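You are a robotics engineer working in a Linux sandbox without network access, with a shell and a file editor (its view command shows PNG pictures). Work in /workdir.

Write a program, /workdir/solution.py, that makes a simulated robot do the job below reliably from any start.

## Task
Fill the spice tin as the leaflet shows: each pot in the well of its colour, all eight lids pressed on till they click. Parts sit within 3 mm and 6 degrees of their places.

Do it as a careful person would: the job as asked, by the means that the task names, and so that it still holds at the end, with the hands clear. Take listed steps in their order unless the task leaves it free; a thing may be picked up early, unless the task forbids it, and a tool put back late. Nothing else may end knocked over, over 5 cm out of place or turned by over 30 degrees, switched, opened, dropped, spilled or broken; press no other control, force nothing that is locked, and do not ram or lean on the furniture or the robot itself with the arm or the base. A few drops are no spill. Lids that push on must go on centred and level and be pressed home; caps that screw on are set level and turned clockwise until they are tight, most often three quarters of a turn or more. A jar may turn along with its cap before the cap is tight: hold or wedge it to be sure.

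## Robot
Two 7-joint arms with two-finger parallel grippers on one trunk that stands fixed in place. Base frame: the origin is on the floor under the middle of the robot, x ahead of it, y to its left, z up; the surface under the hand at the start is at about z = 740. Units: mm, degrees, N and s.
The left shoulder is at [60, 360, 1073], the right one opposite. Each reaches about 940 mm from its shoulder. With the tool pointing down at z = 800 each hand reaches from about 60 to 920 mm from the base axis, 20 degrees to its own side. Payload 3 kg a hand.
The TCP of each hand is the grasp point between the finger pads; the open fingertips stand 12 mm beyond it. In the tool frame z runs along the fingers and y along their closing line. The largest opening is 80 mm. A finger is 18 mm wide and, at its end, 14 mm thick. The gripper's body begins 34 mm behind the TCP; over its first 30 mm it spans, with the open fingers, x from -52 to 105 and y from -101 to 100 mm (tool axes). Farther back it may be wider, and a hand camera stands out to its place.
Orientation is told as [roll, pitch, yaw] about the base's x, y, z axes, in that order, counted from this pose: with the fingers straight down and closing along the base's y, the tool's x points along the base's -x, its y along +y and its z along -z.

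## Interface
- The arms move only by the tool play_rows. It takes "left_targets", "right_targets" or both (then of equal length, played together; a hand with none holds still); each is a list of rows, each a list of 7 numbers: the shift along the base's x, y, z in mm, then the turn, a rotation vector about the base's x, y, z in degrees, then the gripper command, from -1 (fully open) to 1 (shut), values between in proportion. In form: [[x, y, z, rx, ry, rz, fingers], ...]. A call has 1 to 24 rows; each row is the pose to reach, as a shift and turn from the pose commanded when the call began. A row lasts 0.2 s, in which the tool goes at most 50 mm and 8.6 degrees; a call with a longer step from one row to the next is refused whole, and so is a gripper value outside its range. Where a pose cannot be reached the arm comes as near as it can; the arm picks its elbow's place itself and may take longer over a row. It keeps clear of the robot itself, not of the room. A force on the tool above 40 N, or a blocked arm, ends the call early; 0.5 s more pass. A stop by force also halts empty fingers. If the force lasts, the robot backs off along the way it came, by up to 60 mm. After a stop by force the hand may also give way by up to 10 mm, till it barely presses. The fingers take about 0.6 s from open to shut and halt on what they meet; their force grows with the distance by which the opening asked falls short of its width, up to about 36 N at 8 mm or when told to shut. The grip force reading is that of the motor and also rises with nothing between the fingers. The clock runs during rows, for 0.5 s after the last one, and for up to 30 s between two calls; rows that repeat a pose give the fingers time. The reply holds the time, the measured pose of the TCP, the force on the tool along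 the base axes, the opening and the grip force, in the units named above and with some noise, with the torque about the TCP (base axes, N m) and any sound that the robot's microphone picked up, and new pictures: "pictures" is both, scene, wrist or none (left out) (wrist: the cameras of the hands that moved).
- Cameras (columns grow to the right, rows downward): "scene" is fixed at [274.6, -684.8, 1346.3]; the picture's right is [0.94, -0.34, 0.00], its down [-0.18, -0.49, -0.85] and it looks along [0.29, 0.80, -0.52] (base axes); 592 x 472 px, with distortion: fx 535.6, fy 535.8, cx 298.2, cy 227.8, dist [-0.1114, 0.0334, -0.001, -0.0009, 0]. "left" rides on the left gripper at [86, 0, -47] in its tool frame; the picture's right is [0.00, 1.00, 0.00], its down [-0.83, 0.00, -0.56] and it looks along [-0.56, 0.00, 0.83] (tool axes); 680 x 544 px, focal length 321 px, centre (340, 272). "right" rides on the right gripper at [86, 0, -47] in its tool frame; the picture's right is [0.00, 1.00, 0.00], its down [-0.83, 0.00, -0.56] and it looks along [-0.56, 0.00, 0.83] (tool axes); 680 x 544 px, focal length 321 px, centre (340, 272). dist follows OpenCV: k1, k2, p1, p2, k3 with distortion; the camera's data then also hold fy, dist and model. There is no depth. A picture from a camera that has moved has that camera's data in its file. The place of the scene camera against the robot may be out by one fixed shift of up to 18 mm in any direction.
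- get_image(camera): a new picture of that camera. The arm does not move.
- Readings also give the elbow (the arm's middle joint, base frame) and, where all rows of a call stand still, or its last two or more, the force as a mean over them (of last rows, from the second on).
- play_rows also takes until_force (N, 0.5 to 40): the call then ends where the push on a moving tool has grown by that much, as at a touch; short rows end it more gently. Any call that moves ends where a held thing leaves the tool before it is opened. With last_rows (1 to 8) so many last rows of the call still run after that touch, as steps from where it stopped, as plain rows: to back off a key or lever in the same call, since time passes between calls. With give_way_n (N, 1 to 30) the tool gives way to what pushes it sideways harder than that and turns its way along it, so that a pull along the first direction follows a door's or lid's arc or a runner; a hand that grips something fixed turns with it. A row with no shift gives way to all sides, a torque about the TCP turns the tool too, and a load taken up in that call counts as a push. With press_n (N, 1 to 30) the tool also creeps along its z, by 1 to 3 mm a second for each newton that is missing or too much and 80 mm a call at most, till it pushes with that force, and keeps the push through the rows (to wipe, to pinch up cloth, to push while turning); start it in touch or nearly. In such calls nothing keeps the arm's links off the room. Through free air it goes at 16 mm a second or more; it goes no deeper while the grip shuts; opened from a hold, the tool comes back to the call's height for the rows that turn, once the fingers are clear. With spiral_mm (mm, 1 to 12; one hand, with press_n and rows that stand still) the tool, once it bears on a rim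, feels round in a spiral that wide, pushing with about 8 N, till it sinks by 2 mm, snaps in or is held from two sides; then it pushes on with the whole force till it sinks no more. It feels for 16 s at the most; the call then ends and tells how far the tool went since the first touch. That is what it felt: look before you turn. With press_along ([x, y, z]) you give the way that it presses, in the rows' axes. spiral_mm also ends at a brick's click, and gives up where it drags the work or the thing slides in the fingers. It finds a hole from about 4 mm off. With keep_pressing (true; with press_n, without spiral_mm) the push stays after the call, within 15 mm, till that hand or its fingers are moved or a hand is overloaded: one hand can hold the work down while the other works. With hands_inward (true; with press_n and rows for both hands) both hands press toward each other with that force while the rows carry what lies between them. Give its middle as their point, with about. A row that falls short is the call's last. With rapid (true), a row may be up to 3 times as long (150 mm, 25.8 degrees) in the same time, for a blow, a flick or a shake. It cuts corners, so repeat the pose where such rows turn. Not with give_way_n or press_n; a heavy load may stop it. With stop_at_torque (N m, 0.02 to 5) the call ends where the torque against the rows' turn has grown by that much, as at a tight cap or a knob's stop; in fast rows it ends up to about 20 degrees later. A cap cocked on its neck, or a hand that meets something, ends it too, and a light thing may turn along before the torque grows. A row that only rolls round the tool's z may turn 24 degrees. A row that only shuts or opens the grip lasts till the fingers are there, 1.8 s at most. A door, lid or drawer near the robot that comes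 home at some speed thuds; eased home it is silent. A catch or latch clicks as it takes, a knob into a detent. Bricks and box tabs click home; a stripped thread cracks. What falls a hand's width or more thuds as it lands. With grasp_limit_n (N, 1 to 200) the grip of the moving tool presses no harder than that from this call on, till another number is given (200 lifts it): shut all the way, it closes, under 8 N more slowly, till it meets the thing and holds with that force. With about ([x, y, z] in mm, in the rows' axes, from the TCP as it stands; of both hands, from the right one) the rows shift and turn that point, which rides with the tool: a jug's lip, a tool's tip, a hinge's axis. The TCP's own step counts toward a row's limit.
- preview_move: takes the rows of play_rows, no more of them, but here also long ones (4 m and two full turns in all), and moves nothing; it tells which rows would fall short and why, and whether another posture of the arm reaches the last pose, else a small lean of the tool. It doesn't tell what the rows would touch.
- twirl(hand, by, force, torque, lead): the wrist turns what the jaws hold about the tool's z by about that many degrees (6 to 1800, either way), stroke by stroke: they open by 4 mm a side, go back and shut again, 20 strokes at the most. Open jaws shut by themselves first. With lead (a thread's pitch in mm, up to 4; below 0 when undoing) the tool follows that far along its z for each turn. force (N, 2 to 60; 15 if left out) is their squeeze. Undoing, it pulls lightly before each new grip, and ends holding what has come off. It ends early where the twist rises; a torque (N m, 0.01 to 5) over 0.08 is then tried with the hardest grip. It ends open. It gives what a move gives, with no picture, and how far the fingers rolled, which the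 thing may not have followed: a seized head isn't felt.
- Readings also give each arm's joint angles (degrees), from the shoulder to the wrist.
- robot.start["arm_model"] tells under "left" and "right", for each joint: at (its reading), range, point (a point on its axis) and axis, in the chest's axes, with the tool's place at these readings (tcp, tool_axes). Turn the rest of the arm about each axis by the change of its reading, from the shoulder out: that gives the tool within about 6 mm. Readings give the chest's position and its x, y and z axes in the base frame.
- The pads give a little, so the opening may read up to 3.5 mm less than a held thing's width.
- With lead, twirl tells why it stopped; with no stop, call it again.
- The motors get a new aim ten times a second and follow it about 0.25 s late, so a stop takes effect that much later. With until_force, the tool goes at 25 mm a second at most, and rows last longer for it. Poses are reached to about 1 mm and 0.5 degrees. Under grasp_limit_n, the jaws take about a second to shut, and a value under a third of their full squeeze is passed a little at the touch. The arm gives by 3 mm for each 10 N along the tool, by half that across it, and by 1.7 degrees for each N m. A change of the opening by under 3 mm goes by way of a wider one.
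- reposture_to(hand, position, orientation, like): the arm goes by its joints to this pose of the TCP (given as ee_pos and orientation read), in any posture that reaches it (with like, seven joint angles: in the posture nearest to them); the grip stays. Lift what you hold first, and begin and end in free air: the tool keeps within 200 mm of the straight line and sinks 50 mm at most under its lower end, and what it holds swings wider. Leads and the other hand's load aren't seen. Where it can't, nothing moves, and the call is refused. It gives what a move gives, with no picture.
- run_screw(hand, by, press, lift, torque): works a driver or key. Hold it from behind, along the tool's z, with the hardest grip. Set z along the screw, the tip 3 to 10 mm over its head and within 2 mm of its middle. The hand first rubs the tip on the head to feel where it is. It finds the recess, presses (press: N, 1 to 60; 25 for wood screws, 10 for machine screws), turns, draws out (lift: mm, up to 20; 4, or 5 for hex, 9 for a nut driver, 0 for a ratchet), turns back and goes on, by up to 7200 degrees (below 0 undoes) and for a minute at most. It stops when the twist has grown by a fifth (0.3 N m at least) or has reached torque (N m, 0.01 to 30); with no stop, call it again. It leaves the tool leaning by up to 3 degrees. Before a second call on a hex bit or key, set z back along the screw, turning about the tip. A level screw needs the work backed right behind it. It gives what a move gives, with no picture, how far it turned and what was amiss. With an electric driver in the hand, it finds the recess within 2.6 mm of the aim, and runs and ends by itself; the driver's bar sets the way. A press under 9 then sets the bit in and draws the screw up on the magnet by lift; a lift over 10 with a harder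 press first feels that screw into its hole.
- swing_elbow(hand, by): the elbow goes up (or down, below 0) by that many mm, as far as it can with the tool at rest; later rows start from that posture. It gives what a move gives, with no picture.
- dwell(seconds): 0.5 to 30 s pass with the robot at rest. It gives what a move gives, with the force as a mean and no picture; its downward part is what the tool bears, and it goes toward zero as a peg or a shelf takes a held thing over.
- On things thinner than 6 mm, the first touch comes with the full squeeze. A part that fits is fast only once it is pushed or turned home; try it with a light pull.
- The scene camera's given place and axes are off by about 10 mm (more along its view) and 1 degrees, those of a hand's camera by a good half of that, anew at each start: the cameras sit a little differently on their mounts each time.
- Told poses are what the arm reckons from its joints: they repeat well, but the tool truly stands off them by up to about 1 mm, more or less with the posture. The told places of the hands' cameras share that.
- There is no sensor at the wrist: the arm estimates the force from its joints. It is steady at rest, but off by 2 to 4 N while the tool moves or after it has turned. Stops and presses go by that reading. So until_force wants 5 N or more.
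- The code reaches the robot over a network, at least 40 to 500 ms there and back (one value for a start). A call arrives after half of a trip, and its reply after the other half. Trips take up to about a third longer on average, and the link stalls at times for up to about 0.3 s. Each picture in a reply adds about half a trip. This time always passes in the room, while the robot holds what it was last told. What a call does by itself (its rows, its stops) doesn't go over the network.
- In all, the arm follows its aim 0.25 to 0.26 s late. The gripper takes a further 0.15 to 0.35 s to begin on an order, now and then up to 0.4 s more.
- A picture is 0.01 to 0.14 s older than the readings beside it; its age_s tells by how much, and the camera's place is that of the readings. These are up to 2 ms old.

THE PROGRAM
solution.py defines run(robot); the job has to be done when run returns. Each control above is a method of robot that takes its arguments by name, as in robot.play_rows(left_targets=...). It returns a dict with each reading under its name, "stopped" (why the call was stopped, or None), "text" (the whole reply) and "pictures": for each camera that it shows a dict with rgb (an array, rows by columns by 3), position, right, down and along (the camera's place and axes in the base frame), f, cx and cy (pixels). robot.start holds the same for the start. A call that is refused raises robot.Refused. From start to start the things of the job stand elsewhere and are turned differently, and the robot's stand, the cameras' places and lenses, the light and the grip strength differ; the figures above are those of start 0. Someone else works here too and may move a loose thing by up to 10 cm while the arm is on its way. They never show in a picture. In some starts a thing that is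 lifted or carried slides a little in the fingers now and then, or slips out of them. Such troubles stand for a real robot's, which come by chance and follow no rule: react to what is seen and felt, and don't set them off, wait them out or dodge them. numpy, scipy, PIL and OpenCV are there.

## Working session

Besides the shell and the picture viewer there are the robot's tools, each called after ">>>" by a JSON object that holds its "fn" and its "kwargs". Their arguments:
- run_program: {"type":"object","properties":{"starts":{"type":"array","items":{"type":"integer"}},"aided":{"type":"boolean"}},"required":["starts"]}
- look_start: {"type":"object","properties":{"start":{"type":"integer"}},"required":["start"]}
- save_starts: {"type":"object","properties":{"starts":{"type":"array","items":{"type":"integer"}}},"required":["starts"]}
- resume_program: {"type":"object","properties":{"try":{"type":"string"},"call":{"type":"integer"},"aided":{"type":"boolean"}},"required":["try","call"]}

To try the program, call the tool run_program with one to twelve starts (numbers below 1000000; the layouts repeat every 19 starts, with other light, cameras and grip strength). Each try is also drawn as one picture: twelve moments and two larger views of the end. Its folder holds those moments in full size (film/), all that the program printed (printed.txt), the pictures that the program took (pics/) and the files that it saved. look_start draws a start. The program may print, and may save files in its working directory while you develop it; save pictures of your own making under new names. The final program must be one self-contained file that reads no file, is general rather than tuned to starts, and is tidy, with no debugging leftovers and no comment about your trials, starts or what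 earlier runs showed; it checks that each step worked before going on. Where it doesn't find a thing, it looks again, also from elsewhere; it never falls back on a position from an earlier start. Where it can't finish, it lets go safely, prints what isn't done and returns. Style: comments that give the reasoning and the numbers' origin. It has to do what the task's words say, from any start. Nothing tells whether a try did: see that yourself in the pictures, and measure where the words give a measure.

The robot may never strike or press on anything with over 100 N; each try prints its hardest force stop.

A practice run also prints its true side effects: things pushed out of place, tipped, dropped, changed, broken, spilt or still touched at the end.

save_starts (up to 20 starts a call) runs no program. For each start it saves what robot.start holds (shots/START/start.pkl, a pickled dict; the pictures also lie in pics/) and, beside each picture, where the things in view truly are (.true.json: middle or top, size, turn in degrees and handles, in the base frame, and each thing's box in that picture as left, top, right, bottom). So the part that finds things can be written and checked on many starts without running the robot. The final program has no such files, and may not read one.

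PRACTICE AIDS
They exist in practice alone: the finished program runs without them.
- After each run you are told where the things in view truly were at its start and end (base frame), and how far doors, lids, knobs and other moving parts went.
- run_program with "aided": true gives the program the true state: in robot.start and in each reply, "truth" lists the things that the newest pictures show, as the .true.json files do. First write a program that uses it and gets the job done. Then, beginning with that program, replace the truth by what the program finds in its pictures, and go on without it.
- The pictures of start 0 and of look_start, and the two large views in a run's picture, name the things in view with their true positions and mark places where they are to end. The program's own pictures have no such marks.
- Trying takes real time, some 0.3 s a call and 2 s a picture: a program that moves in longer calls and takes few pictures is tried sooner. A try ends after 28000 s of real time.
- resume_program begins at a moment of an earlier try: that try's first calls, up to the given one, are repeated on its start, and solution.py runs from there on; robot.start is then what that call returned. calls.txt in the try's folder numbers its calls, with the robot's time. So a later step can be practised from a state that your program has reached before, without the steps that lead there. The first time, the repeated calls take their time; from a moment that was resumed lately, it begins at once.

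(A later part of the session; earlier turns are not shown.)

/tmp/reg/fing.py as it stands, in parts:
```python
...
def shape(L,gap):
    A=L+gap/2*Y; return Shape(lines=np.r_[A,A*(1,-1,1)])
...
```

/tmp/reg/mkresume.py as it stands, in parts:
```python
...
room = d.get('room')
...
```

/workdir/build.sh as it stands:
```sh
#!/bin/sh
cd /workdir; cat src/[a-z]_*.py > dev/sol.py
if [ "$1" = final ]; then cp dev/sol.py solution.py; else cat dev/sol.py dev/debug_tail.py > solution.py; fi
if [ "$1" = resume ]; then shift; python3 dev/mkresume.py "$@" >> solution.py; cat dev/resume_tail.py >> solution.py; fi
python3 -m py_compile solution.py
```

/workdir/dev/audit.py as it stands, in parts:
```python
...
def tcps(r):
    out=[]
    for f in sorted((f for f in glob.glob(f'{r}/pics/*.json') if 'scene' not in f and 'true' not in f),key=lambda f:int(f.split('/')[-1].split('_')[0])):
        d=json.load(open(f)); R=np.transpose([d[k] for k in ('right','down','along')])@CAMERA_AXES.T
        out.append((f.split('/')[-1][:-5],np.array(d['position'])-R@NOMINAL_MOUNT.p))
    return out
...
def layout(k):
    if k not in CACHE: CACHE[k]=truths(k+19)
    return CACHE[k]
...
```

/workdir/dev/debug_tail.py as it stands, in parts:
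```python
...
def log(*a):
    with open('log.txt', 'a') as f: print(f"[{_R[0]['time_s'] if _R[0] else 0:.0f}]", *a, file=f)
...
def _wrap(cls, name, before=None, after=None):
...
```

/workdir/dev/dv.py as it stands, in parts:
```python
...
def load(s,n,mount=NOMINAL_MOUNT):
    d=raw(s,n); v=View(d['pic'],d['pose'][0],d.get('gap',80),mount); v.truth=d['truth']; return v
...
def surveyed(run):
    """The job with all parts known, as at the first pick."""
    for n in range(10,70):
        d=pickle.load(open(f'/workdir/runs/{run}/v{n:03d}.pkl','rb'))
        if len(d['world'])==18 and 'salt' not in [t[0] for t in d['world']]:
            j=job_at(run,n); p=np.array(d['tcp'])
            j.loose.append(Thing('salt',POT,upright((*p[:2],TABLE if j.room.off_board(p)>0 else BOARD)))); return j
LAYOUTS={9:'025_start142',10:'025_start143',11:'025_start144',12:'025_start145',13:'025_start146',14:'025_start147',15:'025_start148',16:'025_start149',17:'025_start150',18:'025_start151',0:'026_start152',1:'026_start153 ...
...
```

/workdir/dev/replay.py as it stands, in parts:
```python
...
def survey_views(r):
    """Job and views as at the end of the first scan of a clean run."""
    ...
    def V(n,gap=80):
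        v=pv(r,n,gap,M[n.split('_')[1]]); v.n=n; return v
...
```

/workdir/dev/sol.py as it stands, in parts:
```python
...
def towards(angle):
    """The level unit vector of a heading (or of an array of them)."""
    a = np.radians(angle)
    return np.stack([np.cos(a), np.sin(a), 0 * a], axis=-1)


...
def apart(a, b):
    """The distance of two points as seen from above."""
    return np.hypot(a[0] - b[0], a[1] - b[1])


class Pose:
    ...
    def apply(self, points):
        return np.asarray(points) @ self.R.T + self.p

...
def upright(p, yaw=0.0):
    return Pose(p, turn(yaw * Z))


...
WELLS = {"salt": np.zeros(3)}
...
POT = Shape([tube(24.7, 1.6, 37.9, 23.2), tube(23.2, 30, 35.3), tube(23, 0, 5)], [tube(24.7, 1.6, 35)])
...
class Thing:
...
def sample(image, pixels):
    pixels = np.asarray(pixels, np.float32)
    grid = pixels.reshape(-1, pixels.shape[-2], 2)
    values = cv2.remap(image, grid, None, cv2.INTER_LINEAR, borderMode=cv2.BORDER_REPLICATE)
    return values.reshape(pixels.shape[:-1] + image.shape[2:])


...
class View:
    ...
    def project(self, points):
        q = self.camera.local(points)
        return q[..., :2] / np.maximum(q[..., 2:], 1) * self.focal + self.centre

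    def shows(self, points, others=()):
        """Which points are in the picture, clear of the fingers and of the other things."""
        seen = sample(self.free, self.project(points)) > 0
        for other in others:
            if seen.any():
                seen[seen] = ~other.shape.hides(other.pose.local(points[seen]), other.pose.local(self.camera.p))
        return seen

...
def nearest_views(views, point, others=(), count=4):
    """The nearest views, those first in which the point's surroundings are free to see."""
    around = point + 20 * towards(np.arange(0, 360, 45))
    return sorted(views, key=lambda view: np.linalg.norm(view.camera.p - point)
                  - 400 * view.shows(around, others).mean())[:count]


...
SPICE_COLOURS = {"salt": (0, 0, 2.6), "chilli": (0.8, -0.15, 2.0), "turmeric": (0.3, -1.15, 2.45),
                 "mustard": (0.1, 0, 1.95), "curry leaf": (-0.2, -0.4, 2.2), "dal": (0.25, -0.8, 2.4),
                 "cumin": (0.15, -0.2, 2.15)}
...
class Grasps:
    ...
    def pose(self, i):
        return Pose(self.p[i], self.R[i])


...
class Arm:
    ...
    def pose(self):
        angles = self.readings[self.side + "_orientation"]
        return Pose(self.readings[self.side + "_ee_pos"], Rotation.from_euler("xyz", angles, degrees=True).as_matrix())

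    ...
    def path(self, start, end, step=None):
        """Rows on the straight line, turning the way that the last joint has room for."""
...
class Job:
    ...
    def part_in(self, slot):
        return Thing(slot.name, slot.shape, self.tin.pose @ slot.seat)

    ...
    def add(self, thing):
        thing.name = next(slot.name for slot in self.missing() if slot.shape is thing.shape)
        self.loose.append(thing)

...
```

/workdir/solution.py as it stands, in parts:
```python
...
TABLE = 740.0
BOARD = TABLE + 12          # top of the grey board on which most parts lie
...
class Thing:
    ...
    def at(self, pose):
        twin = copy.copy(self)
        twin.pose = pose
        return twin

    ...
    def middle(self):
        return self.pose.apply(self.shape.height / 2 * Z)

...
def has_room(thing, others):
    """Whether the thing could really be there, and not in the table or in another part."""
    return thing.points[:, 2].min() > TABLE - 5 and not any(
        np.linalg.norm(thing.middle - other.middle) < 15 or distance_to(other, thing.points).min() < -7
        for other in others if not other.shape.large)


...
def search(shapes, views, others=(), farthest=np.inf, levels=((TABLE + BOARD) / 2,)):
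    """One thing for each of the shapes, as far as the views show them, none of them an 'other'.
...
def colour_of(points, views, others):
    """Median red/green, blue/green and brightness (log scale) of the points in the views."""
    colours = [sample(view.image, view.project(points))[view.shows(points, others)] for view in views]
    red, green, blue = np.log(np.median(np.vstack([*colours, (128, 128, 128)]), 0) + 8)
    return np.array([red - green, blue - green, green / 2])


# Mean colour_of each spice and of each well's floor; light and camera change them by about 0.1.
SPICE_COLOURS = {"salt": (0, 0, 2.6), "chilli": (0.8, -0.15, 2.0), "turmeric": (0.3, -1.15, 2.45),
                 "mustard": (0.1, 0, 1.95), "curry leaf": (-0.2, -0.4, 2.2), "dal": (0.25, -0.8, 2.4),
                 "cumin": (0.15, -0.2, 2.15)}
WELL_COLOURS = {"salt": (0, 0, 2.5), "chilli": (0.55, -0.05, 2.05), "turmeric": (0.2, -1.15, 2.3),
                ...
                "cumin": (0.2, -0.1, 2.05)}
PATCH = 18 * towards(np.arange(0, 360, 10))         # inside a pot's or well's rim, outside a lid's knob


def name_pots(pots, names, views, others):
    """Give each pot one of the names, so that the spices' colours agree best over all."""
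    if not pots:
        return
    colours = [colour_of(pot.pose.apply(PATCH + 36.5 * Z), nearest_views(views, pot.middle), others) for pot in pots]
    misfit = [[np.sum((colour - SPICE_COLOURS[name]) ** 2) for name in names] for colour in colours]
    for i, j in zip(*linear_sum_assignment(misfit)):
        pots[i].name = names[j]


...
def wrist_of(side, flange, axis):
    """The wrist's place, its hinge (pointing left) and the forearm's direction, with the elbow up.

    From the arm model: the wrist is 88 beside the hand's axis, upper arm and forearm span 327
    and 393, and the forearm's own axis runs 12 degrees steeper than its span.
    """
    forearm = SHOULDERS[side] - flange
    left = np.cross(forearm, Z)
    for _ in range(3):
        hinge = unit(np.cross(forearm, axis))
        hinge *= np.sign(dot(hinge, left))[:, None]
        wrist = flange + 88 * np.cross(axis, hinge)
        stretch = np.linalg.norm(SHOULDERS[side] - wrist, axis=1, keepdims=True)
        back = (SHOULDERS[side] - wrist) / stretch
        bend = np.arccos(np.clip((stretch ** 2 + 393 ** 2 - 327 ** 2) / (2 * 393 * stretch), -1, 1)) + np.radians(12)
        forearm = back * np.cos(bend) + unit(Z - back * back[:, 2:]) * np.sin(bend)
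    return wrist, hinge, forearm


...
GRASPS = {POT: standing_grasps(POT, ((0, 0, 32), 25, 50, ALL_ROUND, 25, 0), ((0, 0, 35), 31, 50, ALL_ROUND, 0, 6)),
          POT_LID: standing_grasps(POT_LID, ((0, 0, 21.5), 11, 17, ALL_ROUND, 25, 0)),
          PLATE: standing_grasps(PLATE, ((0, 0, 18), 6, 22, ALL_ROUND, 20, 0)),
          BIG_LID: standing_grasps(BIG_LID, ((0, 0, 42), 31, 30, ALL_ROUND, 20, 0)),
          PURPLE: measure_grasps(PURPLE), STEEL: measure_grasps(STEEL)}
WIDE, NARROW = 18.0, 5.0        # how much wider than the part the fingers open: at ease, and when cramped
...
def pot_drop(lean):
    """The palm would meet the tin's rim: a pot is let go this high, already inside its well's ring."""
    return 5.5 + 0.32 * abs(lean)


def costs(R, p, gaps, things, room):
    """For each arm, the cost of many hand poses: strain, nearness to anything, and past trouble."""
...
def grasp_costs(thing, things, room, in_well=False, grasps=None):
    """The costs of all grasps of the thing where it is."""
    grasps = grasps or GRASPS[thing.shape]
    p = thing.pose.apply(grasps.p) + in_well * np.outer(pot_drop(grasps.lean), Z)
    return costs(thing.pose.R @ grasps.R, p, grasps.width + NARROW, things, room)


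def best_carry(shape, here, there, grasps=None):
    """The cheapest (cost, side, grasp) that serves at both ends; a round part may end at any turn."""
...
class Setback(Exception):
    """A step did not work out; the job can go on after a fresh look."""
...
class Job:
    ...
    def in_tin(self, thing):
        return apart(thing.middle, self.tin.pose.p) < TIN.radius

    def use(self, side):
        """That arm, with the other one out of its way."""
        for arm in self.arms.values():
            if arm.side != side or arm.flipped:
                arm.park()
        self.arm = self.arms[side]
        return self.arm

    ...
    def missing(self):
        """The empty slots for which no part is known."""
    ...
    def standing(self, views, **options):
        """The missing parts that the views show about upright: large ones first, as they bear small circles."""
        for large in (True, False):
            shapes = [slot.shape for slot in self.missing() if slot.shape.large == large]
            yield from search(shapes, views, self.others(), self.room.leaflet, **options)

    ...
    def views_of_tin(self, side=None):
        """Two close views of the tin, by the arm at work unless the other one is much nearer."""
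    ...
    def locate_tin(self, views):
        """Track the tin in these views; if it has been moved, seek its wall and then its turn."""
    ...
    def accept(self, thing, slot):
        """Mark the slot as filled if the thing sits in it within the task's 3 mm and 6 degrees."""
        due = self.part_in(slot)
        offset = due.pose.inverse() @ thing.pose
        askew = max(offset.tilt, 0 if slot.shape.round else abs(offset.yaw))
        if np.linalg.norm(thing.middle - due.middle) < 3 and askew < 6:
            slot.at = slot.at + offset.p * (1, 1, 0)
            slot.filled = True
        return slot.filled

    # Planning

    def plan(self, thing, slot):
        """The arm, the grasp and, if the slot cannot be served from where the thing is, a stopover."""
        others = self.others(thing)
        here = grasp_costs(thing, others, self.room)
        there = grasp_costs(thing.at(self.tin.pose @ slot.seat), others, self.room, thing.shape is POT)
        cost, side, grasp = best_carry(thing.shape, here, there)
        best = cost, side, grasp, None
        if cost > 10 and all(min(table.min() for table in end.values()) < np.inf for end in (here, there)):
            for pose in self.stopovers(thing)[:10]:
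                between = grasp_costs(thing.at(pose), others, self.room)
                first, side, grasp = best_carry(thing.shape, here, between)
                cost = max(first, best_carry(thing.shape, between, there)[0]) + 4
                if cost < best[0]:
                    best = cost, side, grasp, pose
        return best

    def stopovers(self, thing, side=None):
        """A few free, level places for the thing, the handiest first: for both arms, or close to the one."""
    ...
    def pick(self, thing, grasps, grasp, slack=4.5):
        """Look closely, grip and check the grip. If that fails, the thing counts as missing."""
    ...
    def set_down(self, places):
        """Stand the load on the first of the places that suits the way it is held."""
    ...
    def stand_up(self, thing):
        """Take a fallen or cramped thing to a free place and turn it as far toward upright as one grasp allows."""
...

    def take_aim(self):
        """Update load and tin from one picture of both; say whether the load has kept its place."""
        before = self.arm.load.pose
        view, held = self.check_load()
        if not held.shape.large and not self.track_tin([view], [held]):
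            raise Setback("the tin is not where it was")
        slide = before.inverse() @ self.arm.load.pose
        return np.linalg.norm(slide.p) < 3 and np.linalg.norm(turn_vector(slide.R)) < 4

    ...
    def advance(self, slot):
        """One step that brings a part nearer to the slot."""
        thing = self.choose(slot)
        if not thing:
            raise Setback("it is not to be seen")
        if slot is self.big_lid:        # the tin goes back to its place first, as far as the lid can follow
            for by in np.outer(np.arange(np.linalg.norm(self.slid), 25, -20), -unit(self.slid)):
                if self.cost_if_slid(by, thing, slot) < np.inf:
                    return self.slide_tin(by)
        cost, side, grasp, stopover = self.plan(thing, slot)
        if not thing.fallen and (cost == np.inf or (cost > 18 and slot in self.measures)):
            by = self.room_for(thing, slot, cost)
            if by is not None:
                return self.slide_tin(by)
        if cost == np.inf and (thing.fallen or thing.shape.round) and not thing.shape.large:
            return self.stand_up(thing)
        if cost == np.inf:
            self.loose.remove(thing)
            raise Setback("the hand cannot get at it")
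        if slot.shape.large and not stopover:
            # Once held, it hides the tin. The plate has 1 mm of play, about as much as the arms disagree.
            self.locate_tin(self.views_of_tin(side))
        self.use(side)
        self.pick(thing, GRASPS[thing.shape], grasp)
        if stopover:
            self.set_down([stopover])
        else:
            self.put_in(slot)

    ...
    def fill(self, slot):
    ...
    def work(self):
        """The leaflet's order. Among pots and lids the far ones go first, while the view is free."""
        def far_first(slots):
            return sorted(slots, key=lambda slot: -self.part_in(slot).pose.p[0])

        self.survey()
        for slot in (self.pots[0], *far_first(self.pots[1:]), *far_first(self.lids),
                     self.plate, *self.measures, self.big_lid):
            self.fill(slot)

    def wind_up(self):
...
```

View /tmp/a.png

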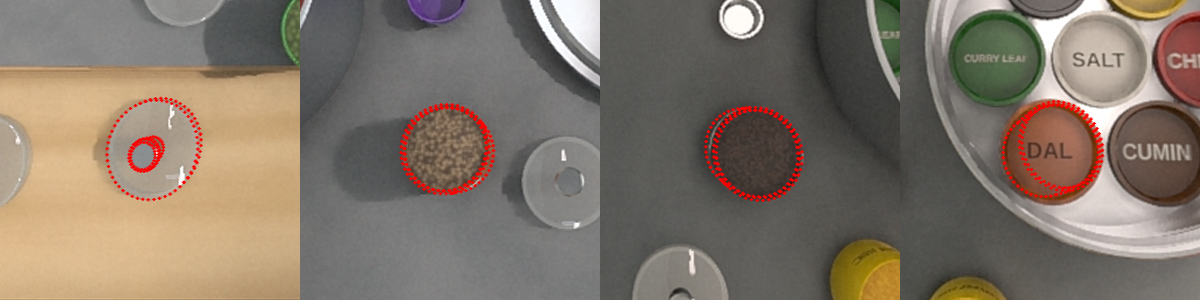

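```bash
cd /workdir && cat > dev/tcol.py <<'E'
from replay import *
from audit import tcps,layout
from multiprocessing import Pool
DISC=np.vstack([r*towards(np.arange(0,360,10)) for r in (6,10,14,18)])
def feats(pose,views,others):
    out=[]
    for v in views:
        P=pose.apply(DISC+36.5*Z); c=np.log(sample(v.image,v.project(P))[v.shows(P,others)]+8)
        if len(c)>20:
            r,g,b=np.median(c,0); out.append([r-g,b-g,g/2,np.median(abs(np.diff(c[:,1])))])
    return np.mean(out,0) if out else np.full(4,np.nan)
def one(r):
    s=int(r.split('start')[-1]); j,views=survey_views(r); U=layout(s%19); A={}; B={}
    for u in U:
        if u['name'].endswith(' pot'):
            t=Thing('',POT,upright(np.array(u['centre'])-19*Z)); A[u['name'][:-4]]=feats(t.pose,nearest_views(views,t.middle),[j.tin])
    T=tcps('/workdir/runs/'+r); got=set(); k=None
    for i,(n,q) in enumerate(T):
        w=min(WELLS,key=lambda w:apart(j.tin.pose.apply(WELLS[w]),q))
        if q[2]<842 and apart(j.tin.pose.apply(WELLS[w]),q)<12: got.add(w)
        if len(got)==7: k=i; break
    if k:
        vs=[j.V(T[k+1][0])]
        for slot in j.pots: B[slot.name]=feats(j.part_in(slot).pose,vs,[j.tin])
    return s,A,B
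if __name__=='__main__':
    cv2.setNumThreads(1)
    R=[os.path.basename(r) for run in ('027','032','034','040') for r in sorted(glob.glob(f'/workdir/runs/{run}_start*'))]
    with Pool(2) as P: L=P.map(one,R,1)
    pickle.dump(L,open('/tmp/col.pkl','wb'))
E
cd dev; time timeout 560 python3 tcol.py; cat > tcol2.py <<'E'
from dv import *
np.set_printoptions(precision=3)
L=pickle.load(open('/tmp/col.pkl','rb'))
for k,lab in ((1,'survey'),(2,'in tin')):
    D={n:np.array([x[k][n] for x in L if x[k]]) for n in WELLS}; S=np.array([x[0] for x in L if x[k]]); print(lab)
    for n in D: print('  ',n,np.nanmean(D[n],0),np.nanstd(D[n],0),np.isnan(D[n][:,0]).sum())
    for a,b in (('cumin','mustard'),('dal','turmeric')):
        d=D[a]-D[b]; m=d[:,:3]@(np.array(SPICE_COLOURS[a])-SPICE_COLOURS[b]); i=np.argsort(m)[:4]
        print('  ',a,b,'min',np.nanmin(d,0),'max',np.nanmax(d,0),'margin',m[i],S[i],'mean',np.nanmean(m).round(3),np.nanstd(m).round(3))
E
python3 tcol2.py
```

```text
survey
   salt [-0.005 -0.014  2.6    0.013] [0.027 0.027 0.077 0.003] 0
   chilli [ 0.814 -0.173  2.036  0.034] [0.037 0.037 0.073 0.006] 0
   turmeric [ 0.307 -1.146  2.453  0.02 ] [0.031 0.057 0.072 0.004] 0
   mustard [ 0.089 -0.021  1.979  0.036] [0.032 0.032 0.083 0.007] 0
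   curry leaf [-0.19  -0.43   2.209  0.061] [0.032 0.034 0.08  0.007] 0
   dal [ 0.26  -0.798  2.426  0.057] [0.031 0.04  0.081 0.006] 0
   cumin [ 0.145 -0.193  2.196  0.092] [0.03  0.032 0.078 0.015] 0
   cumin mustard min [ 0.018 -0.206  0.046  0.029] max [ 0.138 -0.128  0.37   0.094] margin [0.049 0.053 0.06  0.062] [221 227 162 211] mean 0.081 0.013
   dal turmeric min [-0.077  0.309 -0.111  0.026] max [-0.011  0.432  0.094  0.048] margin [0.113 0.116 0.117 0.118] [214 195 223 193] mean 0.125 0.008
in tin
   salt [ 0.002 -0.015  2.626  0.014] [0.031 0.028 0.078 0.004] 0
   chilli [ 0.769 -0.153  1.953  0.034] [0.04  0.034 0.087 0.008] 1
   turmeric [ 0.313 -1.057  2.367  0.024] [0.034 0.053 0.082 0.008] 1
   mustard [ 0.079 -0.015  1.942  0.034] [0.038 0.048 0.089 0.012] 2
   curry leaf [-0.179 -0.397  2.15   0.066] [0.036 0.038 0.089 0.011] 0
   dal [ 0.262 -0.754  2.331  0.063] [0.032 0.041 0.092 0.006] 0
   cumin [ 0.13  -0.171  2.042  0.103] [0.032 0.031 0.098 0.016] 0
   cumin mustard min [-0.059 -0.181 -0.242 -0.043] max [0.065 0.177 0.255 0.1  ] margin [-0.087  0.029  0.03   0.037] [228 216 220 195] mean 0.053 0.025
   dal turmeric min [-0.091  0.253 -0.202  0.007] max [-0.019  0.348  0.154  0.054] margin [0.092 0.092 0.093 0.093] [221 220 189 165] mean 0.11 0.011
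real	2m54.233s
user	5m0.249s
sys	0m15.133s
```

```bash
cd /workdir && sed -n '/^def grasp_costs/,/^def best_carry/p;/^def best_carry/,/^$/p;/^def pot_drop/,/^$/p;/^def rough_grasps/,/^def /p;/^WIDE/p' src/d_plan.py; grep -n "farthest=\|farthest and" src/*.py; grep -n "standing(" src/*.py
```

```text
WIDE, NARROW = 18.0, 5.0        # how much wider than the part the fingers open: at ease, and when cramped
def rough_grasps(thing, tin):
    """Upright grips, at any turn, near the middle of a part that lies too cramped for a proper one."""
    diameter, height, _ = BODIES[thing.shape]
    radii, angles, levels = grid(np.linspace(0, diameter / 2, 9), range(0, 360, 6), np.linspace(0, height, 13)).T
    body = thing.pose.apply(radii[:, None] * towards(angles) + np.outer(levels, Z))
    middle, rows = body.mean(0), []
    for R in attitudes(heading(middle - tin.pose.p) + np.arange(0, 360, 7.5)):
        x, y, z = ((body - middle) @ R).T
        for aside, rise in itertools.product(range(-12, 13, 4), range(8, 23, 2)):
            between = y[(abs(x - aside) < 11) & (z > rise - FINGERTIP - 2)]
            if len(between):
                hold = thing.pose.inverse() @ Pose(middle + R @ (aside, (between.min() + between.max()) / 2, rise), R)
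                rows.append((hold.R, hold.p, np.ptp(between), 0, abs(aside) / 3 + (rise / 6) ** 2 + np.ptp(y) / 3))
    return Grasps(rows).clear_of(thing)


def lined_up(load, gap):
def pot_drop(lean):
    """The palm would meet the tin's rim: a pot is let go this high, already inside its well's ring."""
    return 5.5 + 0.32 * abs(lean)

def grasp_costs(thing, things, room, in_well=False, grasps=None):
    """The costs of all grasps of the thing where it is."""
    grasps = grasps or GRASPS[thing.shape]
    p = thing.pose.apply(grasps.p) + in_well * np.outer(pot_drop(grasps.lean), Z)
    return costs(thing.pose.R @ grasps.R, p, grasps.width + NARROW, things, room)


def best_carry(shape, here, there, grasps=None):
def best_carry(shape, here, there, grasps=None):
    """The cheapest (cost, side, grasp) that serves at both ends; a round part may end at any turn."""
    grasps, options = grasps or GRASPS[shape], []
    for side in SIDES:
        arrival = there[side].copy()
        if shape.round:
            for lean in np.unique(grasps.lean):
                arrival[grasps.lean == lean] = arrival[grasps.lean == lean].min()
        total = here[side] + arrival + grasps.cost
        options.append((total.min(), side, total.argmin()))
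    return min(options)
src/c_find.py:182:def search(shapes, views, others=(), farthest=np.inf, levels=((TABLE + BOARD) / 2,)):
src/c_find.py:196:        if thing.shape in wanted and thing.middle[0] < farthest and not taken:
src/f_job.py:142:    def standing(self, views, **options):
src/f_job.py:153:        yield from self.standing(views)
src/f_job.py:154:        yield from self.standing(views, levels=BOARD + np.array([18, 42, 66, 90]))
src/f_job.py:645:        for thing in self.standing(views):
```

```bash
cd /workdir && sed -n '/^class Grasps/,/^def /p;/^def lined_up/,/^def /p' src/d_plan.py; grep -n "^GRASPS\|^def \|^class " src/d_plan.py; grep -n "in_well\|shape is POT)" src/*.py
```

```text
class Grasps:
    """Ways to hold a part, as arrays: the hand's pose in its frame, width, the hand's lean, cost."""

    def __init__(self, rows):
        self.R, self.p, self.width, self.lean, self.cost = (np.array(column, float) for column in zip(*rows))

    def clear_of(self, thing):
        """Those in which nothing but the pads comes near the thing."""
        fits = clearance(thing.pose.R @ self.R, thing.pose.apply(self.p), self.width + 4, [thing]) > 1.2
        return Grasps(itertools.compress(zip(self.R, self.p, self.width, self.lean, self.cost), fits))

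    def pose(self, i):
        return Pose(self.p[i], self.R[i])


def standing_grasps(shape, *holds):
def lined_up(load, gap):
    """The load once the squeeze has turned its faces, or else its flanks, flat against the pads."""
    diameter, height, _ = BODIES[load.shape]
    axis, middle = load.pose.R[:, 2], load.pose.apply(height / 2 * Z)
    goal = unit(axis * (Y if gap < (diameter + height) / 2 else X + Z))
    swing = turn(np.degrees(np.arccos(min(axis @ goal, 1))) * unit(np.cross(axis, goal)))
    return load.at(Pose(middle * (X + Z), swing) @ load.pose.shifted(-middle))


def pot_drop(lean):
13:def hull_points(corners, spacing):
38:def hand_points(R, p, gaps):
45:def clearance(R, p, gaps, things, room=None):
66:def wrist_turn(side, yaw, p):
71:def wrist_of(side, flange, axis):
90:def strain(side, R, p, things=()):
118:class Grasps:
133:def standing_grasps(shape, *holds):
153:def measure_grasps(shape):
160:def wall_grasps(angle):
166:GRASPS = {POT: standing_grasps(POT, ((0, 0, 32), 25, 50, ALL_ROUND, 25, 0), ((0, 0, 35), 31, 50, ALL_ROUND, 0, 6)),
180:def release_costs(shape, R, p):
189:def fallen_grasps(thing):
206:def rough_grasps(thing, tin):
222:def lined_up(load, gap):
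231:def pot_drop(lean):
236:def costs(R, p, gaps, things, room):
249:def grasp_costs(thing, things, room, in_well=False, grasps=None):
256:def best_carry(shape, here, there, grasps=None):
src/d_plan.py:249:def grasp_costs(thing, things, room, in_well=False, grasps=None):
src/d_plan.py:252:    p = thing.pose.apply(grasps.p) + in_well * np.outer(pot_drop(grasps.lean), Z)
src/f_job.py:316:        there = grasp_costs(thing.at(self.tin.pose @ slot.seat), others, self.room, thing.shape is POT)
```

```bash
cd /workdir && python3 - <<'E'
import sys,re; sys.path.insert(0,'dev'); from ed import *
# search: a test of plausibility instead of one bound
sub(F,'def search(shapes, views, others=(), farthest=np.inf, levels=((TABLE + BOARD) / 2,)):','def search(shapes, views, others=(), plausible=lambda thing: True, levels=((TABLE + BOARD) / 2,)):')
sub(F,'if thing.shape in wanted and thing.middle[0] < farthest and not taken:','if thing.shape in wanted and plausible(thing) and not taken:')
sub(F,'''"mustard": (0.1, 0, 1.95), "curry leaf": (-0.2, -0.4, 2.2), "dal": (0.25, -0.8, 2.4),
                 "cumin": (0.15, -0.2, 2.15)}''','''"mustard": (0.1, 0, 1.95), "curry leaf": (-0.2, -0.4, 2.2), "dal": (0.25, -0.8, 2.4),
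                 "cumin": (0.15, -0.2, 2.2)}''')
sub(F,'''# Mean colour_of each spice and of each well's floor; light and camera change them by about 0.1.''',
'''# Mean colour_of each spice and well's floor. Light and camera change the hues by some 0.03, the brightness by 0.08.''')
sub(F,'''# inside a pot's or well's rim, outside a lid's knob
''','''# inside a pot's or well's rim, outside a lid's knob
SPICE_PATCH = PATCH + 36.5 * Z
''')
sub(F,'''    colours = [colour_of(pot.pose.apply(PATCH + 36.5 * Z), nearest_views(views, pot.middle), others) for pot in pots]
    misfit = [[np.sum((colour - SPICE_COLOURS[name]) ** 2) for name in names] for colour in colours]
''','''    colours = [colour_of(pot.pose.apply(SPICE_PATCH), nearest_views(views, pot.middle), others) for pot in pots]
    misfit = [[np.sum(((colour - SPICE_COLOURS[name]) / (0.03, 0.03, 0.08)) ** 2) for name in names]
              for colour in colours]
''')
sub(P,'''    return 5.5 + 0.32 * abs(lean)
''','''    return 5.5 + 0.32 * abs(lean)


# Where the hand is when it lets a pot sink into its well, and so where it can take it out again.
WELL_GRASPS = copy.copy(GRASPS[POT])
WELL_GRASPS.p = WELL_GRASPS.p + np.outer(pot_drop(WELL_GRASPS.lean), Z)
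''')
sub(P,'def grasp_costs(thing, things, room, in_well=False, grasps=None):','def grasp_costs(thing, things, room, grasps=None):')
sub(P,'''    p = thing.pose.apply(grasps.p) + in_well * np.outer(pot_drop(grasps.lean), Z)
    return costs(thing.pose.R @ grasps.R, p, grasps.width + NARROW, things, room)''','''    return costs(thing.pose.R @ grasps.R, thing.pose.apply(grasps.p), grasps.width + NARROW, things, room)''')
sub(J,'''        there = grasp_costs(thing.at(self.tin.pose @ slot.seat), others, self.room, thing.shape is POT)''',
'''        there = grasp_costs(self.part_in(slot), others, self.room, WELL_GRASPS if thing.shape is POT else None)''')
sub(J,'''    def standing(self, views, **options):
        """The missing parts that the views show about upright: large ones first, as they bear small circles."""
        for large in (True, False):
            shapes = [slot.shape for slot in self.missing() if slot.shape.large == large]
            yield from search(shapes, views, self.others(), self.room.leaflet, **options)
''','''    def standing(self, views, laid_out=False, **options):
        """The missing parts that the views show about upright: large ones first, as they bear small circles.

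        Parts that are laid out stand on table or board beside the tin, whose empty wells look like pots.
        """
        def plausible(thing):
            if laid_out and (self.in_tin(thing) or not has_room(thing, [])):
                return False
            return thing.middle[0] < self.room.leaflet

        for large in (True, False):
            shapes = [slot.shape for slot in self.missing() if slot.shape.large == large]
            yield from search(shapes, views, self.others(), plausible, **options)
''')
sub(J,'''        for thing in self.standing(views):
            self.add(thing)''','''        for thing in self.standing(views, laid_out=True):
            self.add(thing)''')
sub(J,'''        return slot.filled

    # Planning
''','''        return slot.filled

    def colours_agree(self):
        """Compare the spices side by side in the tin; a pot in another's well counts as loose again."""
        views = self.views_of_tin()
        self.locate_tin(views)
        pots = {slot: self.part_in(slot) for slot in self.pots}
        pots = {slot: pot for slot, pot in pots.items()
                if any(view.shows(pot.pose.apply(SPICE_PATCH), [self.tin]).mean() > 0.5 for view in views)}
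        name_pots(list(pots.values()), [slot.name for slot in pots], views, [self.tin])
        for slot, pot in pots.items():
            if pot.name != slot.name:
                print(f"{pot.name} pot: it is in the {slot.name} well")
                slot.filled = False
                self.loose.append(pot)
        return all(slot.filled for slot in self.pots)

    # Planning
''')
sub(J,'''    def take_aim(self):''','''    def take_out(self, pot):
        """Take a pot from a well to a free place."""
        others = self.others(pot)
        here = grasp_costs(pot, others, self.room, WELL_GRASPS)
        for place in self.stopovers(pot):
            cost, side, grasp = best_carry(POT, here, grasp_costs(pot.at(place), others, self.room, WELL_GRASPS))
            if cost < np.inf:
                self.use(side)
                self.pick(pot, WELL_GRASPS, grasp)
                return self.set_down([place])
        self.stand_up(pot)

    def take_aim(self):''')
sub(J,'''        """One step that brings a part nearer to the slot."""
''','''        """One step that brings a part nearer to the slot."""
        for pot, well in itertools.product((thing for thing in self.loose if thing.shape is POT), self.pots):
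            if pot.name != well.name and np.linalg.norm(pot.pose.p - self.part_in(well).pose.p) < 4:
                return self.take_out(pot)
''')
sub(J,'''        for slot in (self.pots[0], *far_first(self.pots[1:]), *far_first(self.lids),
                     self.plate, *self.measures, self.big_lid):
            self.fill(slot)
''','''        for _ in range(3):
            for slot in (self.pots[0], *far_first(self.pots[1:])):
                self.fill(slot)
            if self.colours_agree():
                break
        else:
            raise Setback("the pots' colours do not agree with their wells")
        for slot in (*far_first(self.lids), self.plate, *self.measures, self.big_lid):
            self.fill(slot)
''')
E
./build.sh && cat > dev/sab_swap.py <<'E'
_survey0, _fill0 = Job.survey, Job.fill
def _survey(self):
    _survey0(self)
    a, b = ([t for t in self.loose if t.name == n][0] for n in ('mustard', 'cumin'))
    a.name, b.name = b.name, a.name
Job.survey = _survey
Job.fill = lambda self, slot: _fill0(self, slot) if slot.shape is POT else None
_wrap(Job, 'take_out', before=lambda s, pot: log('!! TAKE OUT', pot.name))
_np0 = name_pots
def name_pots(pots, names, views, others):
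    _np0(pots, names, views, others)
    if pots: log('!! NAMES', [(p.name, (100 * colour_of(p.pose.apply(SPICE_PATCH), nearest_views(views, p.middle), others)).astype(int).tolist()) for p in pots])
E
cat dev/sab_swap.py >> solution.py; cat > dev/tout.py <<'E'
from dv import *
from multiprocessing import Pool
def one(k):
    j=surveyed(LAYOUTS[k]); j.loose=[t for t in j.loose if t.shape is not POT]
    for s in j.pots: s.filled=True
    out=[]
    for s in j.pots:
        s.filled=False; pot=j.part_in(s); here=grasp_costs(pot,j.others(),j.room,WELL_GRASPS); c=np.inf
        for place in j.stopovers(pot)[:3] if s.name=='cumin' else [None]:
            c,side,g=best_carry(POT,here,grasp_costs(pot.at(place),j.others(),j.room,WELL_GRASPS) if place else here)
            if c<np.inf: break
        out.append(f'{c:.0f}/{WELL_GRASPS.lean[g]:.0f}'); s.filled=True
    return k,out
if __name__=='__main__':
    with Pool(2) as P:
        for x in P.map(one,range(19)): print(*x)
E
cd dev; time python3 tout.py
```

```text
0 ['8/0', '9/0', '8/-5', '8/-5', '9/5', '8/5', '5/5']
1 ['8/0', '8/5', '8/-5', '8/-5', '8/5', '8/5', '5/5']
2 ['8/0', '8/5', '8/-5', '8/-5', '8/-5', '8/5', '5/5']
3 ['8/0', '8/5', '8/-5', '8/-5', '8/5', '8/5', '5/5']
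4 ['8/0', '8/5', '8/-5', '8/-5', '8/5', '8/5', '5/5']
5 ['8/0', '8/5', '8/-5', '8/-5', '8/5', '8/5', '5/5']
6 ['8/0', '9/0', '8/-5', '8/-5', '9/5', '8/5', '5/5']
7 ['8/0', '9/0', '8/-5', '8/-5', '9/5', '8/5', '5/5']
8 ['8/0', '9/-10', '9/-5', '8/5', '8/5', '8/5', '5/-5']
9 ['8/0', '8/0', '8/-5', '8/-5', '8/5', '8/5', '5/0']
10 ['8/0', '9/0', '8/-5', '8/-5', '9/5', '8/5', '5/5']
11 ['8/0', '9/-5', '10/-15', '9/-10', '9/5', '8/5', '5/5']
12 ['8/0', '8/-5', '8/-5', '8/5', '8/5', '8/5', '5/-5']
13 ['8/0', '11/-15', '12/-20', '11/-15', '8/5', '8/5', '5/5']
14 ['8/0', '9/0', '8/-5', '8/-5', '9/5', '8/5', '5/0']
15 ['8/0', '8/-5', '9/-5', '8/5', '8/5', '8/5', '5/-5']
16 ['8/0', '8/0', '8/-5', '8/-5', '8/5', '8/5', '5/5']
17 ['8/0', '8/5', '8/5', '8/5', '8/0', '8/-5', '5/-5']
18 ['9/0', '12/-15', '12/-20', '12/20', '8/5', '8/5', '5/5']
real	1m39.294s
user	3m6.366s
sys	0m8.227s
```

>>> {"fn": "run_program", "kwargs": {"starts": [228,227,222,226], "aided": true}}

```text
start 228: the program ran to its end; ended at 544 s after 313 calls; force stops 0; side effects: none; picture: runs/041_start228/film.png
truly, at the start (base frame, mm): round spice tin middle [735.0, 180.0, 790.0], turned -90.0 degrees; salt pot middle [591.0, 503.0, 771.0], turned 25.0 degrees; chilli pot middle [477.0, 57.0, 759.0], turned 161.0 degrees; turmeric pot middle [585.0, 259.0, 771.0], turned 87.0 degrees; mustard pot middle [661.0, 331.0, 771.0], turned 130.0 degrees; curry leaf pot middle [559.0, -243.0, 771.0], turned -158.0 degrees; dal pot middle [556.0, 601.0, 771.0], turned -78.0 degrees; cumin pot middle [643.0, 15.0, 771.0], turned -90.0 degrees; small steel measure middle [782.0, 332.0, 757.0], turned 0.0 degrees; purple measure middle [779.0, 28.0, 759.0], turned 0.0 degrees; notched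 inner plate middle [793.0, 586.0, 762.0], turned 37.0 degrees; pot lid middle [474.0, 356.0, 752.0], turned 172.0 degrees; pot lid middle [494.0, 269.0, 752.0], turned 3.0 degrees; pot lid middle [578.0, 373.0, 764.0], turned 99.0 degrees; pot lid middle [479.0, -34.0, 752.0], turned -112.0 degrees; pot lid middle [588.0, -154.0, 764.0], turned 3.0 degrees
truly, at the end (base frame, mm): round spice tin middle [735.0, 180.0, 790.0], turned -90.0 degrees; salt pot middle [736.0, 179.0, 775.0], turned -6.0 degrees; chilli pot middle [735.0, 116.0, 775.0], turned 103.0 degrees; turmeric pot middle [791.0, 147.0, 775.0], turned 73.0 degrees; mustard pot middle [791.0, 212.0, 775.0], turned -176.0 degrees; curry leaf pot middle [736.0, 243.0, 775.0], turned 80.0 degrees; dal pot middle [679.0, 212.0, 775.0], turned -128.0 degrees; cumin pot middle [680.0, 147.0, 775.0], turned 12.0 degrees; small steel measure middle [782.0, 332.0, 757.0], turned 0.0 degrees; purple measure middle [779.0, 28.0, 759.0], turned 0.0 degrees; notched inner plate middle [793.0, 586.0, 762.0], turned 37.0 degrees; pot lid middle [474.0, 356.0, 752.0], turned 172.0 degrees; pot lid middle [494.0, 269.0, 752.0], turned 3.0 degrees; pot lid middle [578.0, 373.0, 764.0], turned 99.0 degrees; pot lid middle [479.0, -34.0, 752.0], turned -112.0 degrees; pot lid middle [588.0, -154.0, 764.0], turned 3.0 degrees
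turmeric pot: it slipped out of the fingers
cumin pot: it is in the mustard well
mustard pot: it is in the cumin well
Not done: salt pot's lid, chilli pot's lid, turmeric pot's lid, mustard pot's lid, curry leaf pot's lid, dal pot's lid, cumin pot's lid, inner plate, purple measure, steel measure, big lid

start 227: the program ran to its end; ended at 628 s after 345 calls; force stops 0; side effects: none; picture: runs/041_start227/film.png
truly, at the start (base frame, mm): round spice tin middle [790.0, 78.0, 790.0], turned -90.0 degrees; salt pot middle [643.0, 467.0, 771.0], turned -126.0 degrees; chilli pot middle [590.0, -133.0, 771.0], turned -4.0 degrees; turmeric pot middle [543.0, 331.0, 759.0], turned 103.0 degrees; mustard pot middle [618.0, 216.0, 771.0], turned -174.0 degrees; curry leaf pot middle [527.0, -341.0, 759.0], turned -34.0 degrees; dal pot middle [524.0, 446.0, 759.0], turned 137.0 degrees; cumin pot middle [525.0, -232.0, 759.0], turned 167.0 degrees; small steel measure middle [838.0, 229.0, 757.0], turned 0.0 degrees; purple measure middle [823.0, -82.0, 759.0], turned -166.0 degrees; notched inner plate middle [858.0, 447.0, 762.0], turned 14.0 degrees; pot lid middle [630.0, 138.0, 764.0], turned 74.0 degrees; pot lid middle [552.0, -20.0, 752.0], turned -75.0 degrees; pot lid middle [665.0, -72.0, 764.0], turned 99.0 degrees; pot lid middle [634.0, 43.0, 764.0], turned 163.0 degrees; pot lid middle [530.0, 121.0, 752.0], turned 95.0 degrees
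truly, at the end (base frame, mm): round spice tin middle [791.0, 77.0, 790.0], turned -90.0 degrees; salt pot middle [790.0, 77.0, 775.0], turned -148.0 degrees; chilli pot middle [790.0, 13.0, 775.0], turned -54.0 degrees; turmeric pot middle [845.0, 45.0, 775.0], turned 80.0 degrees; mustard pot middle [846.0, 109.0, 775.0], turned -129.0 degrees; curry leaf pot middle [791.0, 141.0, 775.0], turned -37.0 degrees; dal pot middle [735.0, 110.0, 775.0], turned 98.0 degrees; cumin pot middle [735.0, 46.0, 775.0], turned -18.0 degrees; small steel measure middle [838.0, 229.0, 757.0], turned 0.0 degrees; purple measure middle [823.0, -82.0, 759.0], turned -166.0 degrees; notched inner plate middle [858.0, 447.0, 762.0], turned 14.0 degrees; pot lid middle [630.0, 138.0, 764.0], turned 74.0 degrees; pot lid middle [552.0, -20.0, 752.0], turned -75.0 degrees; pot lid middle [665.0, -72.0, 764.0], turned 99.0 degrees; pot lid middle [634.0, 43.0, 764.0], turned 163.0 degrees; pot lid middle [530.0, 121.0, 752.0], turned 95.0 degrees
cumin pot: it is in the mustard well
mustard pot: it is in the cumin well
mustard pot: the fingers missed it
Not done: salt pot's lid, chilli pot's lid, turmeric pot's lid, mustard pot's lid, curry leaf pot's lid, dal pot's lid, cumin pot's lid, inner plate, purple measure, steel measure, big lid

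start 222: the program ran to its end; ended at 1002 s after 434 calls; force stops 0; side effects: none; picture: runs/041_start222/film.png
truly, at the start (base frame, mm): round spice tin middle [785.0, 80.0, 790.0], turned -90.0 degrees; salt pot middle [530.0, 406.0, 759.0], turned -5.0 degrees; chilli pot middle [658.0, -231.0, 771.0], turned -154.0 degrees; turmeric pot middle [617.0, 236.0, 771.0], turned -90.0 degrees; mustard pot middle [889.0, 306.0, 771.0], turned 103.0 degrees; curry leaf pot middle [532.0, -132.0, 759.0], turned 26.0 degrees; dal pot middle [522.0, 268.0, 759.0], turned 134.0 degrees; cumin pot middle [731.0, -79.0, 771.0], turned 60.0 degrees; small steel measure middle [784.0, 275.0, 757.0], turned 25.0 degrees; purple measure middle [834.0, -79.0, 759.0], turned 170.0 degrees; notched inner plate middle [706.0, 487.0, 762.0], turned 31.0 degrees; pot lid middle [527.0, 476.0, 752.0], turned -180.0 degrees; pot lid middle [530.0, 112.0, 752.0], turned -104.0 degrees; pot lid middle [633.0, 143.0, 764.0], turned -48.0 degrees; pot lid middle [594.0, -51.0, 764.0], turned 169.0 degrees; pot lid middle [535.0, -365.0, 752.0], turned -46.0 degrees
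truly, at the end (base frame, mm): round spice tin middle [785.0, 80.0, 790.0], turned -90.0 degrees; salt pot middle [785.0, 79.0, 775.0], turned -31.0 degrees; chilli pot middle [785.0, 16.0, 775.0], turned 154.0 degrees; turmeric pot middle [840.0, 47.0, 775.0], turned -108.0 degrees; mustard pot middle [840.0, 112.0, 775.0], turned 165.0 degrees; curry leaf pot middle [785.0, 144.0, 775.0], turned -11.0 degrees; dal pot middle [730.0, 112.0, 775.0], turned 123.0 degrees; cumin pot middle [730.0, 48.0, 775.0], turned -135.0 degrees; small steel measure middle [784.0, 275.0, 757.0], turned 25.0 degrees; purple measure middle [834.0, -79.0, 759.0], turned 170.0 degrees; notched inner plate middle [706.0, 487.0, 762.0], turned 31.0 degrees; pot lid middle [527.0, 476.0, 752.0], turned -180.0 degrees; pot lid middle [530.0, 112.0, 752.0], turned -104.0 degrees; pot lid middle [633.0, 143.0, 764.0], turned -48.0 degrees; pot lid middle [593.0, -51.0, 764.0], turned 169.0 degrees; pot lid middle [535.0, -365.0, 752.0], turned -46.0 degrees
dal pot: it slipped out of the fingers
cumin pot: it is in the mustard well
mustard pot: it is in the cumin well
mustard pot: it slipped out of the fingers
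Not done: salt pot's lid, chilli pot's lid, turmeric pot's lid, mustard pot's lid, curry leaf pot's lid, dal pot's lid, cumin pot's lid, inner plate, purple measure, steel measure, big lid

start 226: the program ran to its end; ended at 509 s after 265 calls; force stops 0; side effects: none; picture: runs/041_start226/film.png
truly, at the start (base frame, mm): round spice tin middle [651.0, 226.0, 790.0], turned 95.0 degrees; salt pot middle [536.0, 656.0, 771.0], turned 15.0 degrees; chilli pot middle [564.0, -22.0, 771.0], turned -14.0 degrees; turmeric pot middle [456.0, 314.0, 759.0], turned -176.0 degrees; mustard pot middle [425.0, 567.0, 759.0], turned 57.0 degrees; curry leaf pot middle [489.0, -109.0, 771.0], turned 53.0 degrees; dal pot middle [423.0, 483.0, 759.0], turned 114.0 degrees; cumin pot middle [593.0, 65.0, 771.0], turned -90.0 degrees; small steel measure middle [709.0, 415.0, 757.0], turned -171.0 degrees; purple measure middle [729.0, 78.0, 759.0], turned 0.0 degrees; notched inner plate middle [759.0, 559.0, 762.0], turned -6.0 degrees; pot lid middle [602.0, 449.0, 764.0], turned 138.0 degrees; pot lid middle [418.0, 123.0, 752.0], turned 76.0 degrees; pot lid middle [422.0, 233.0, 752.0], turned 60.0 degrees; pot lid middle [418.0, 11.0, 752.0], turned 7.0 degrees; pot lid middle [517.0, 74.0, 764.0], turned -90.0 degrees
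truly, at the end (base frame, mm): round spice tin middle [651.0, 226.0, 790.0], turned 95.0 degrees; salt pot middle [651.0, 225.0, 775.0], turned -30.0 degrees; chilli pot middle [645.0, 289.0, 775.0], turned -58.0 degrees; turmeric pot middle [593.0, 253.0, 775.0], turned 168.0 degrees; mustard pot middle [599.0, 188.0, 775.0], turned 61.0 degrees; curry leaf pot middle [657.0, 162.0, 775.0], turned 13.0 degrees; dal pot middle [709.0, 199.0, 775.0], turned 69.0 degrees; cumin pot middle [704.0, 263.0, 775.0], turned 13.0 degrees; small steel measure middle [709.0, 415.0, 757.0], turned -171.0 degrees; purple measure middle [729.0, 78.0, 759.0], turned 0.0 degrees; notched inner plate middle [759.0, 559.0, 762.0], turned -6.0 degrees; pot lid middle [602.0, 449.0, 764.0], turned 138.0 degrees; pot lid middle [418.0, 123.0, 752.0], turned 76.0 degrees; pot lid middle [422.0, 233.0, 752.0], turned 60.0 degrees; pot lid middle [418.0, 11.0, 752.0], turned 7.0 degrees; pot lid middle [517.0, 74.0, 764.0], turned -90.0 degrees
cumin pot: it is in the mustard well
mustard pot: it is in the cumin well
Not done: salt pot's lid, chilli pot's lid, turmeric pot's lid, mustard pot's lid, curry leaf pot's lid, dal pot's lid, cumin pot's lid, inner plate, purple measure, steel measure, big lid
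```

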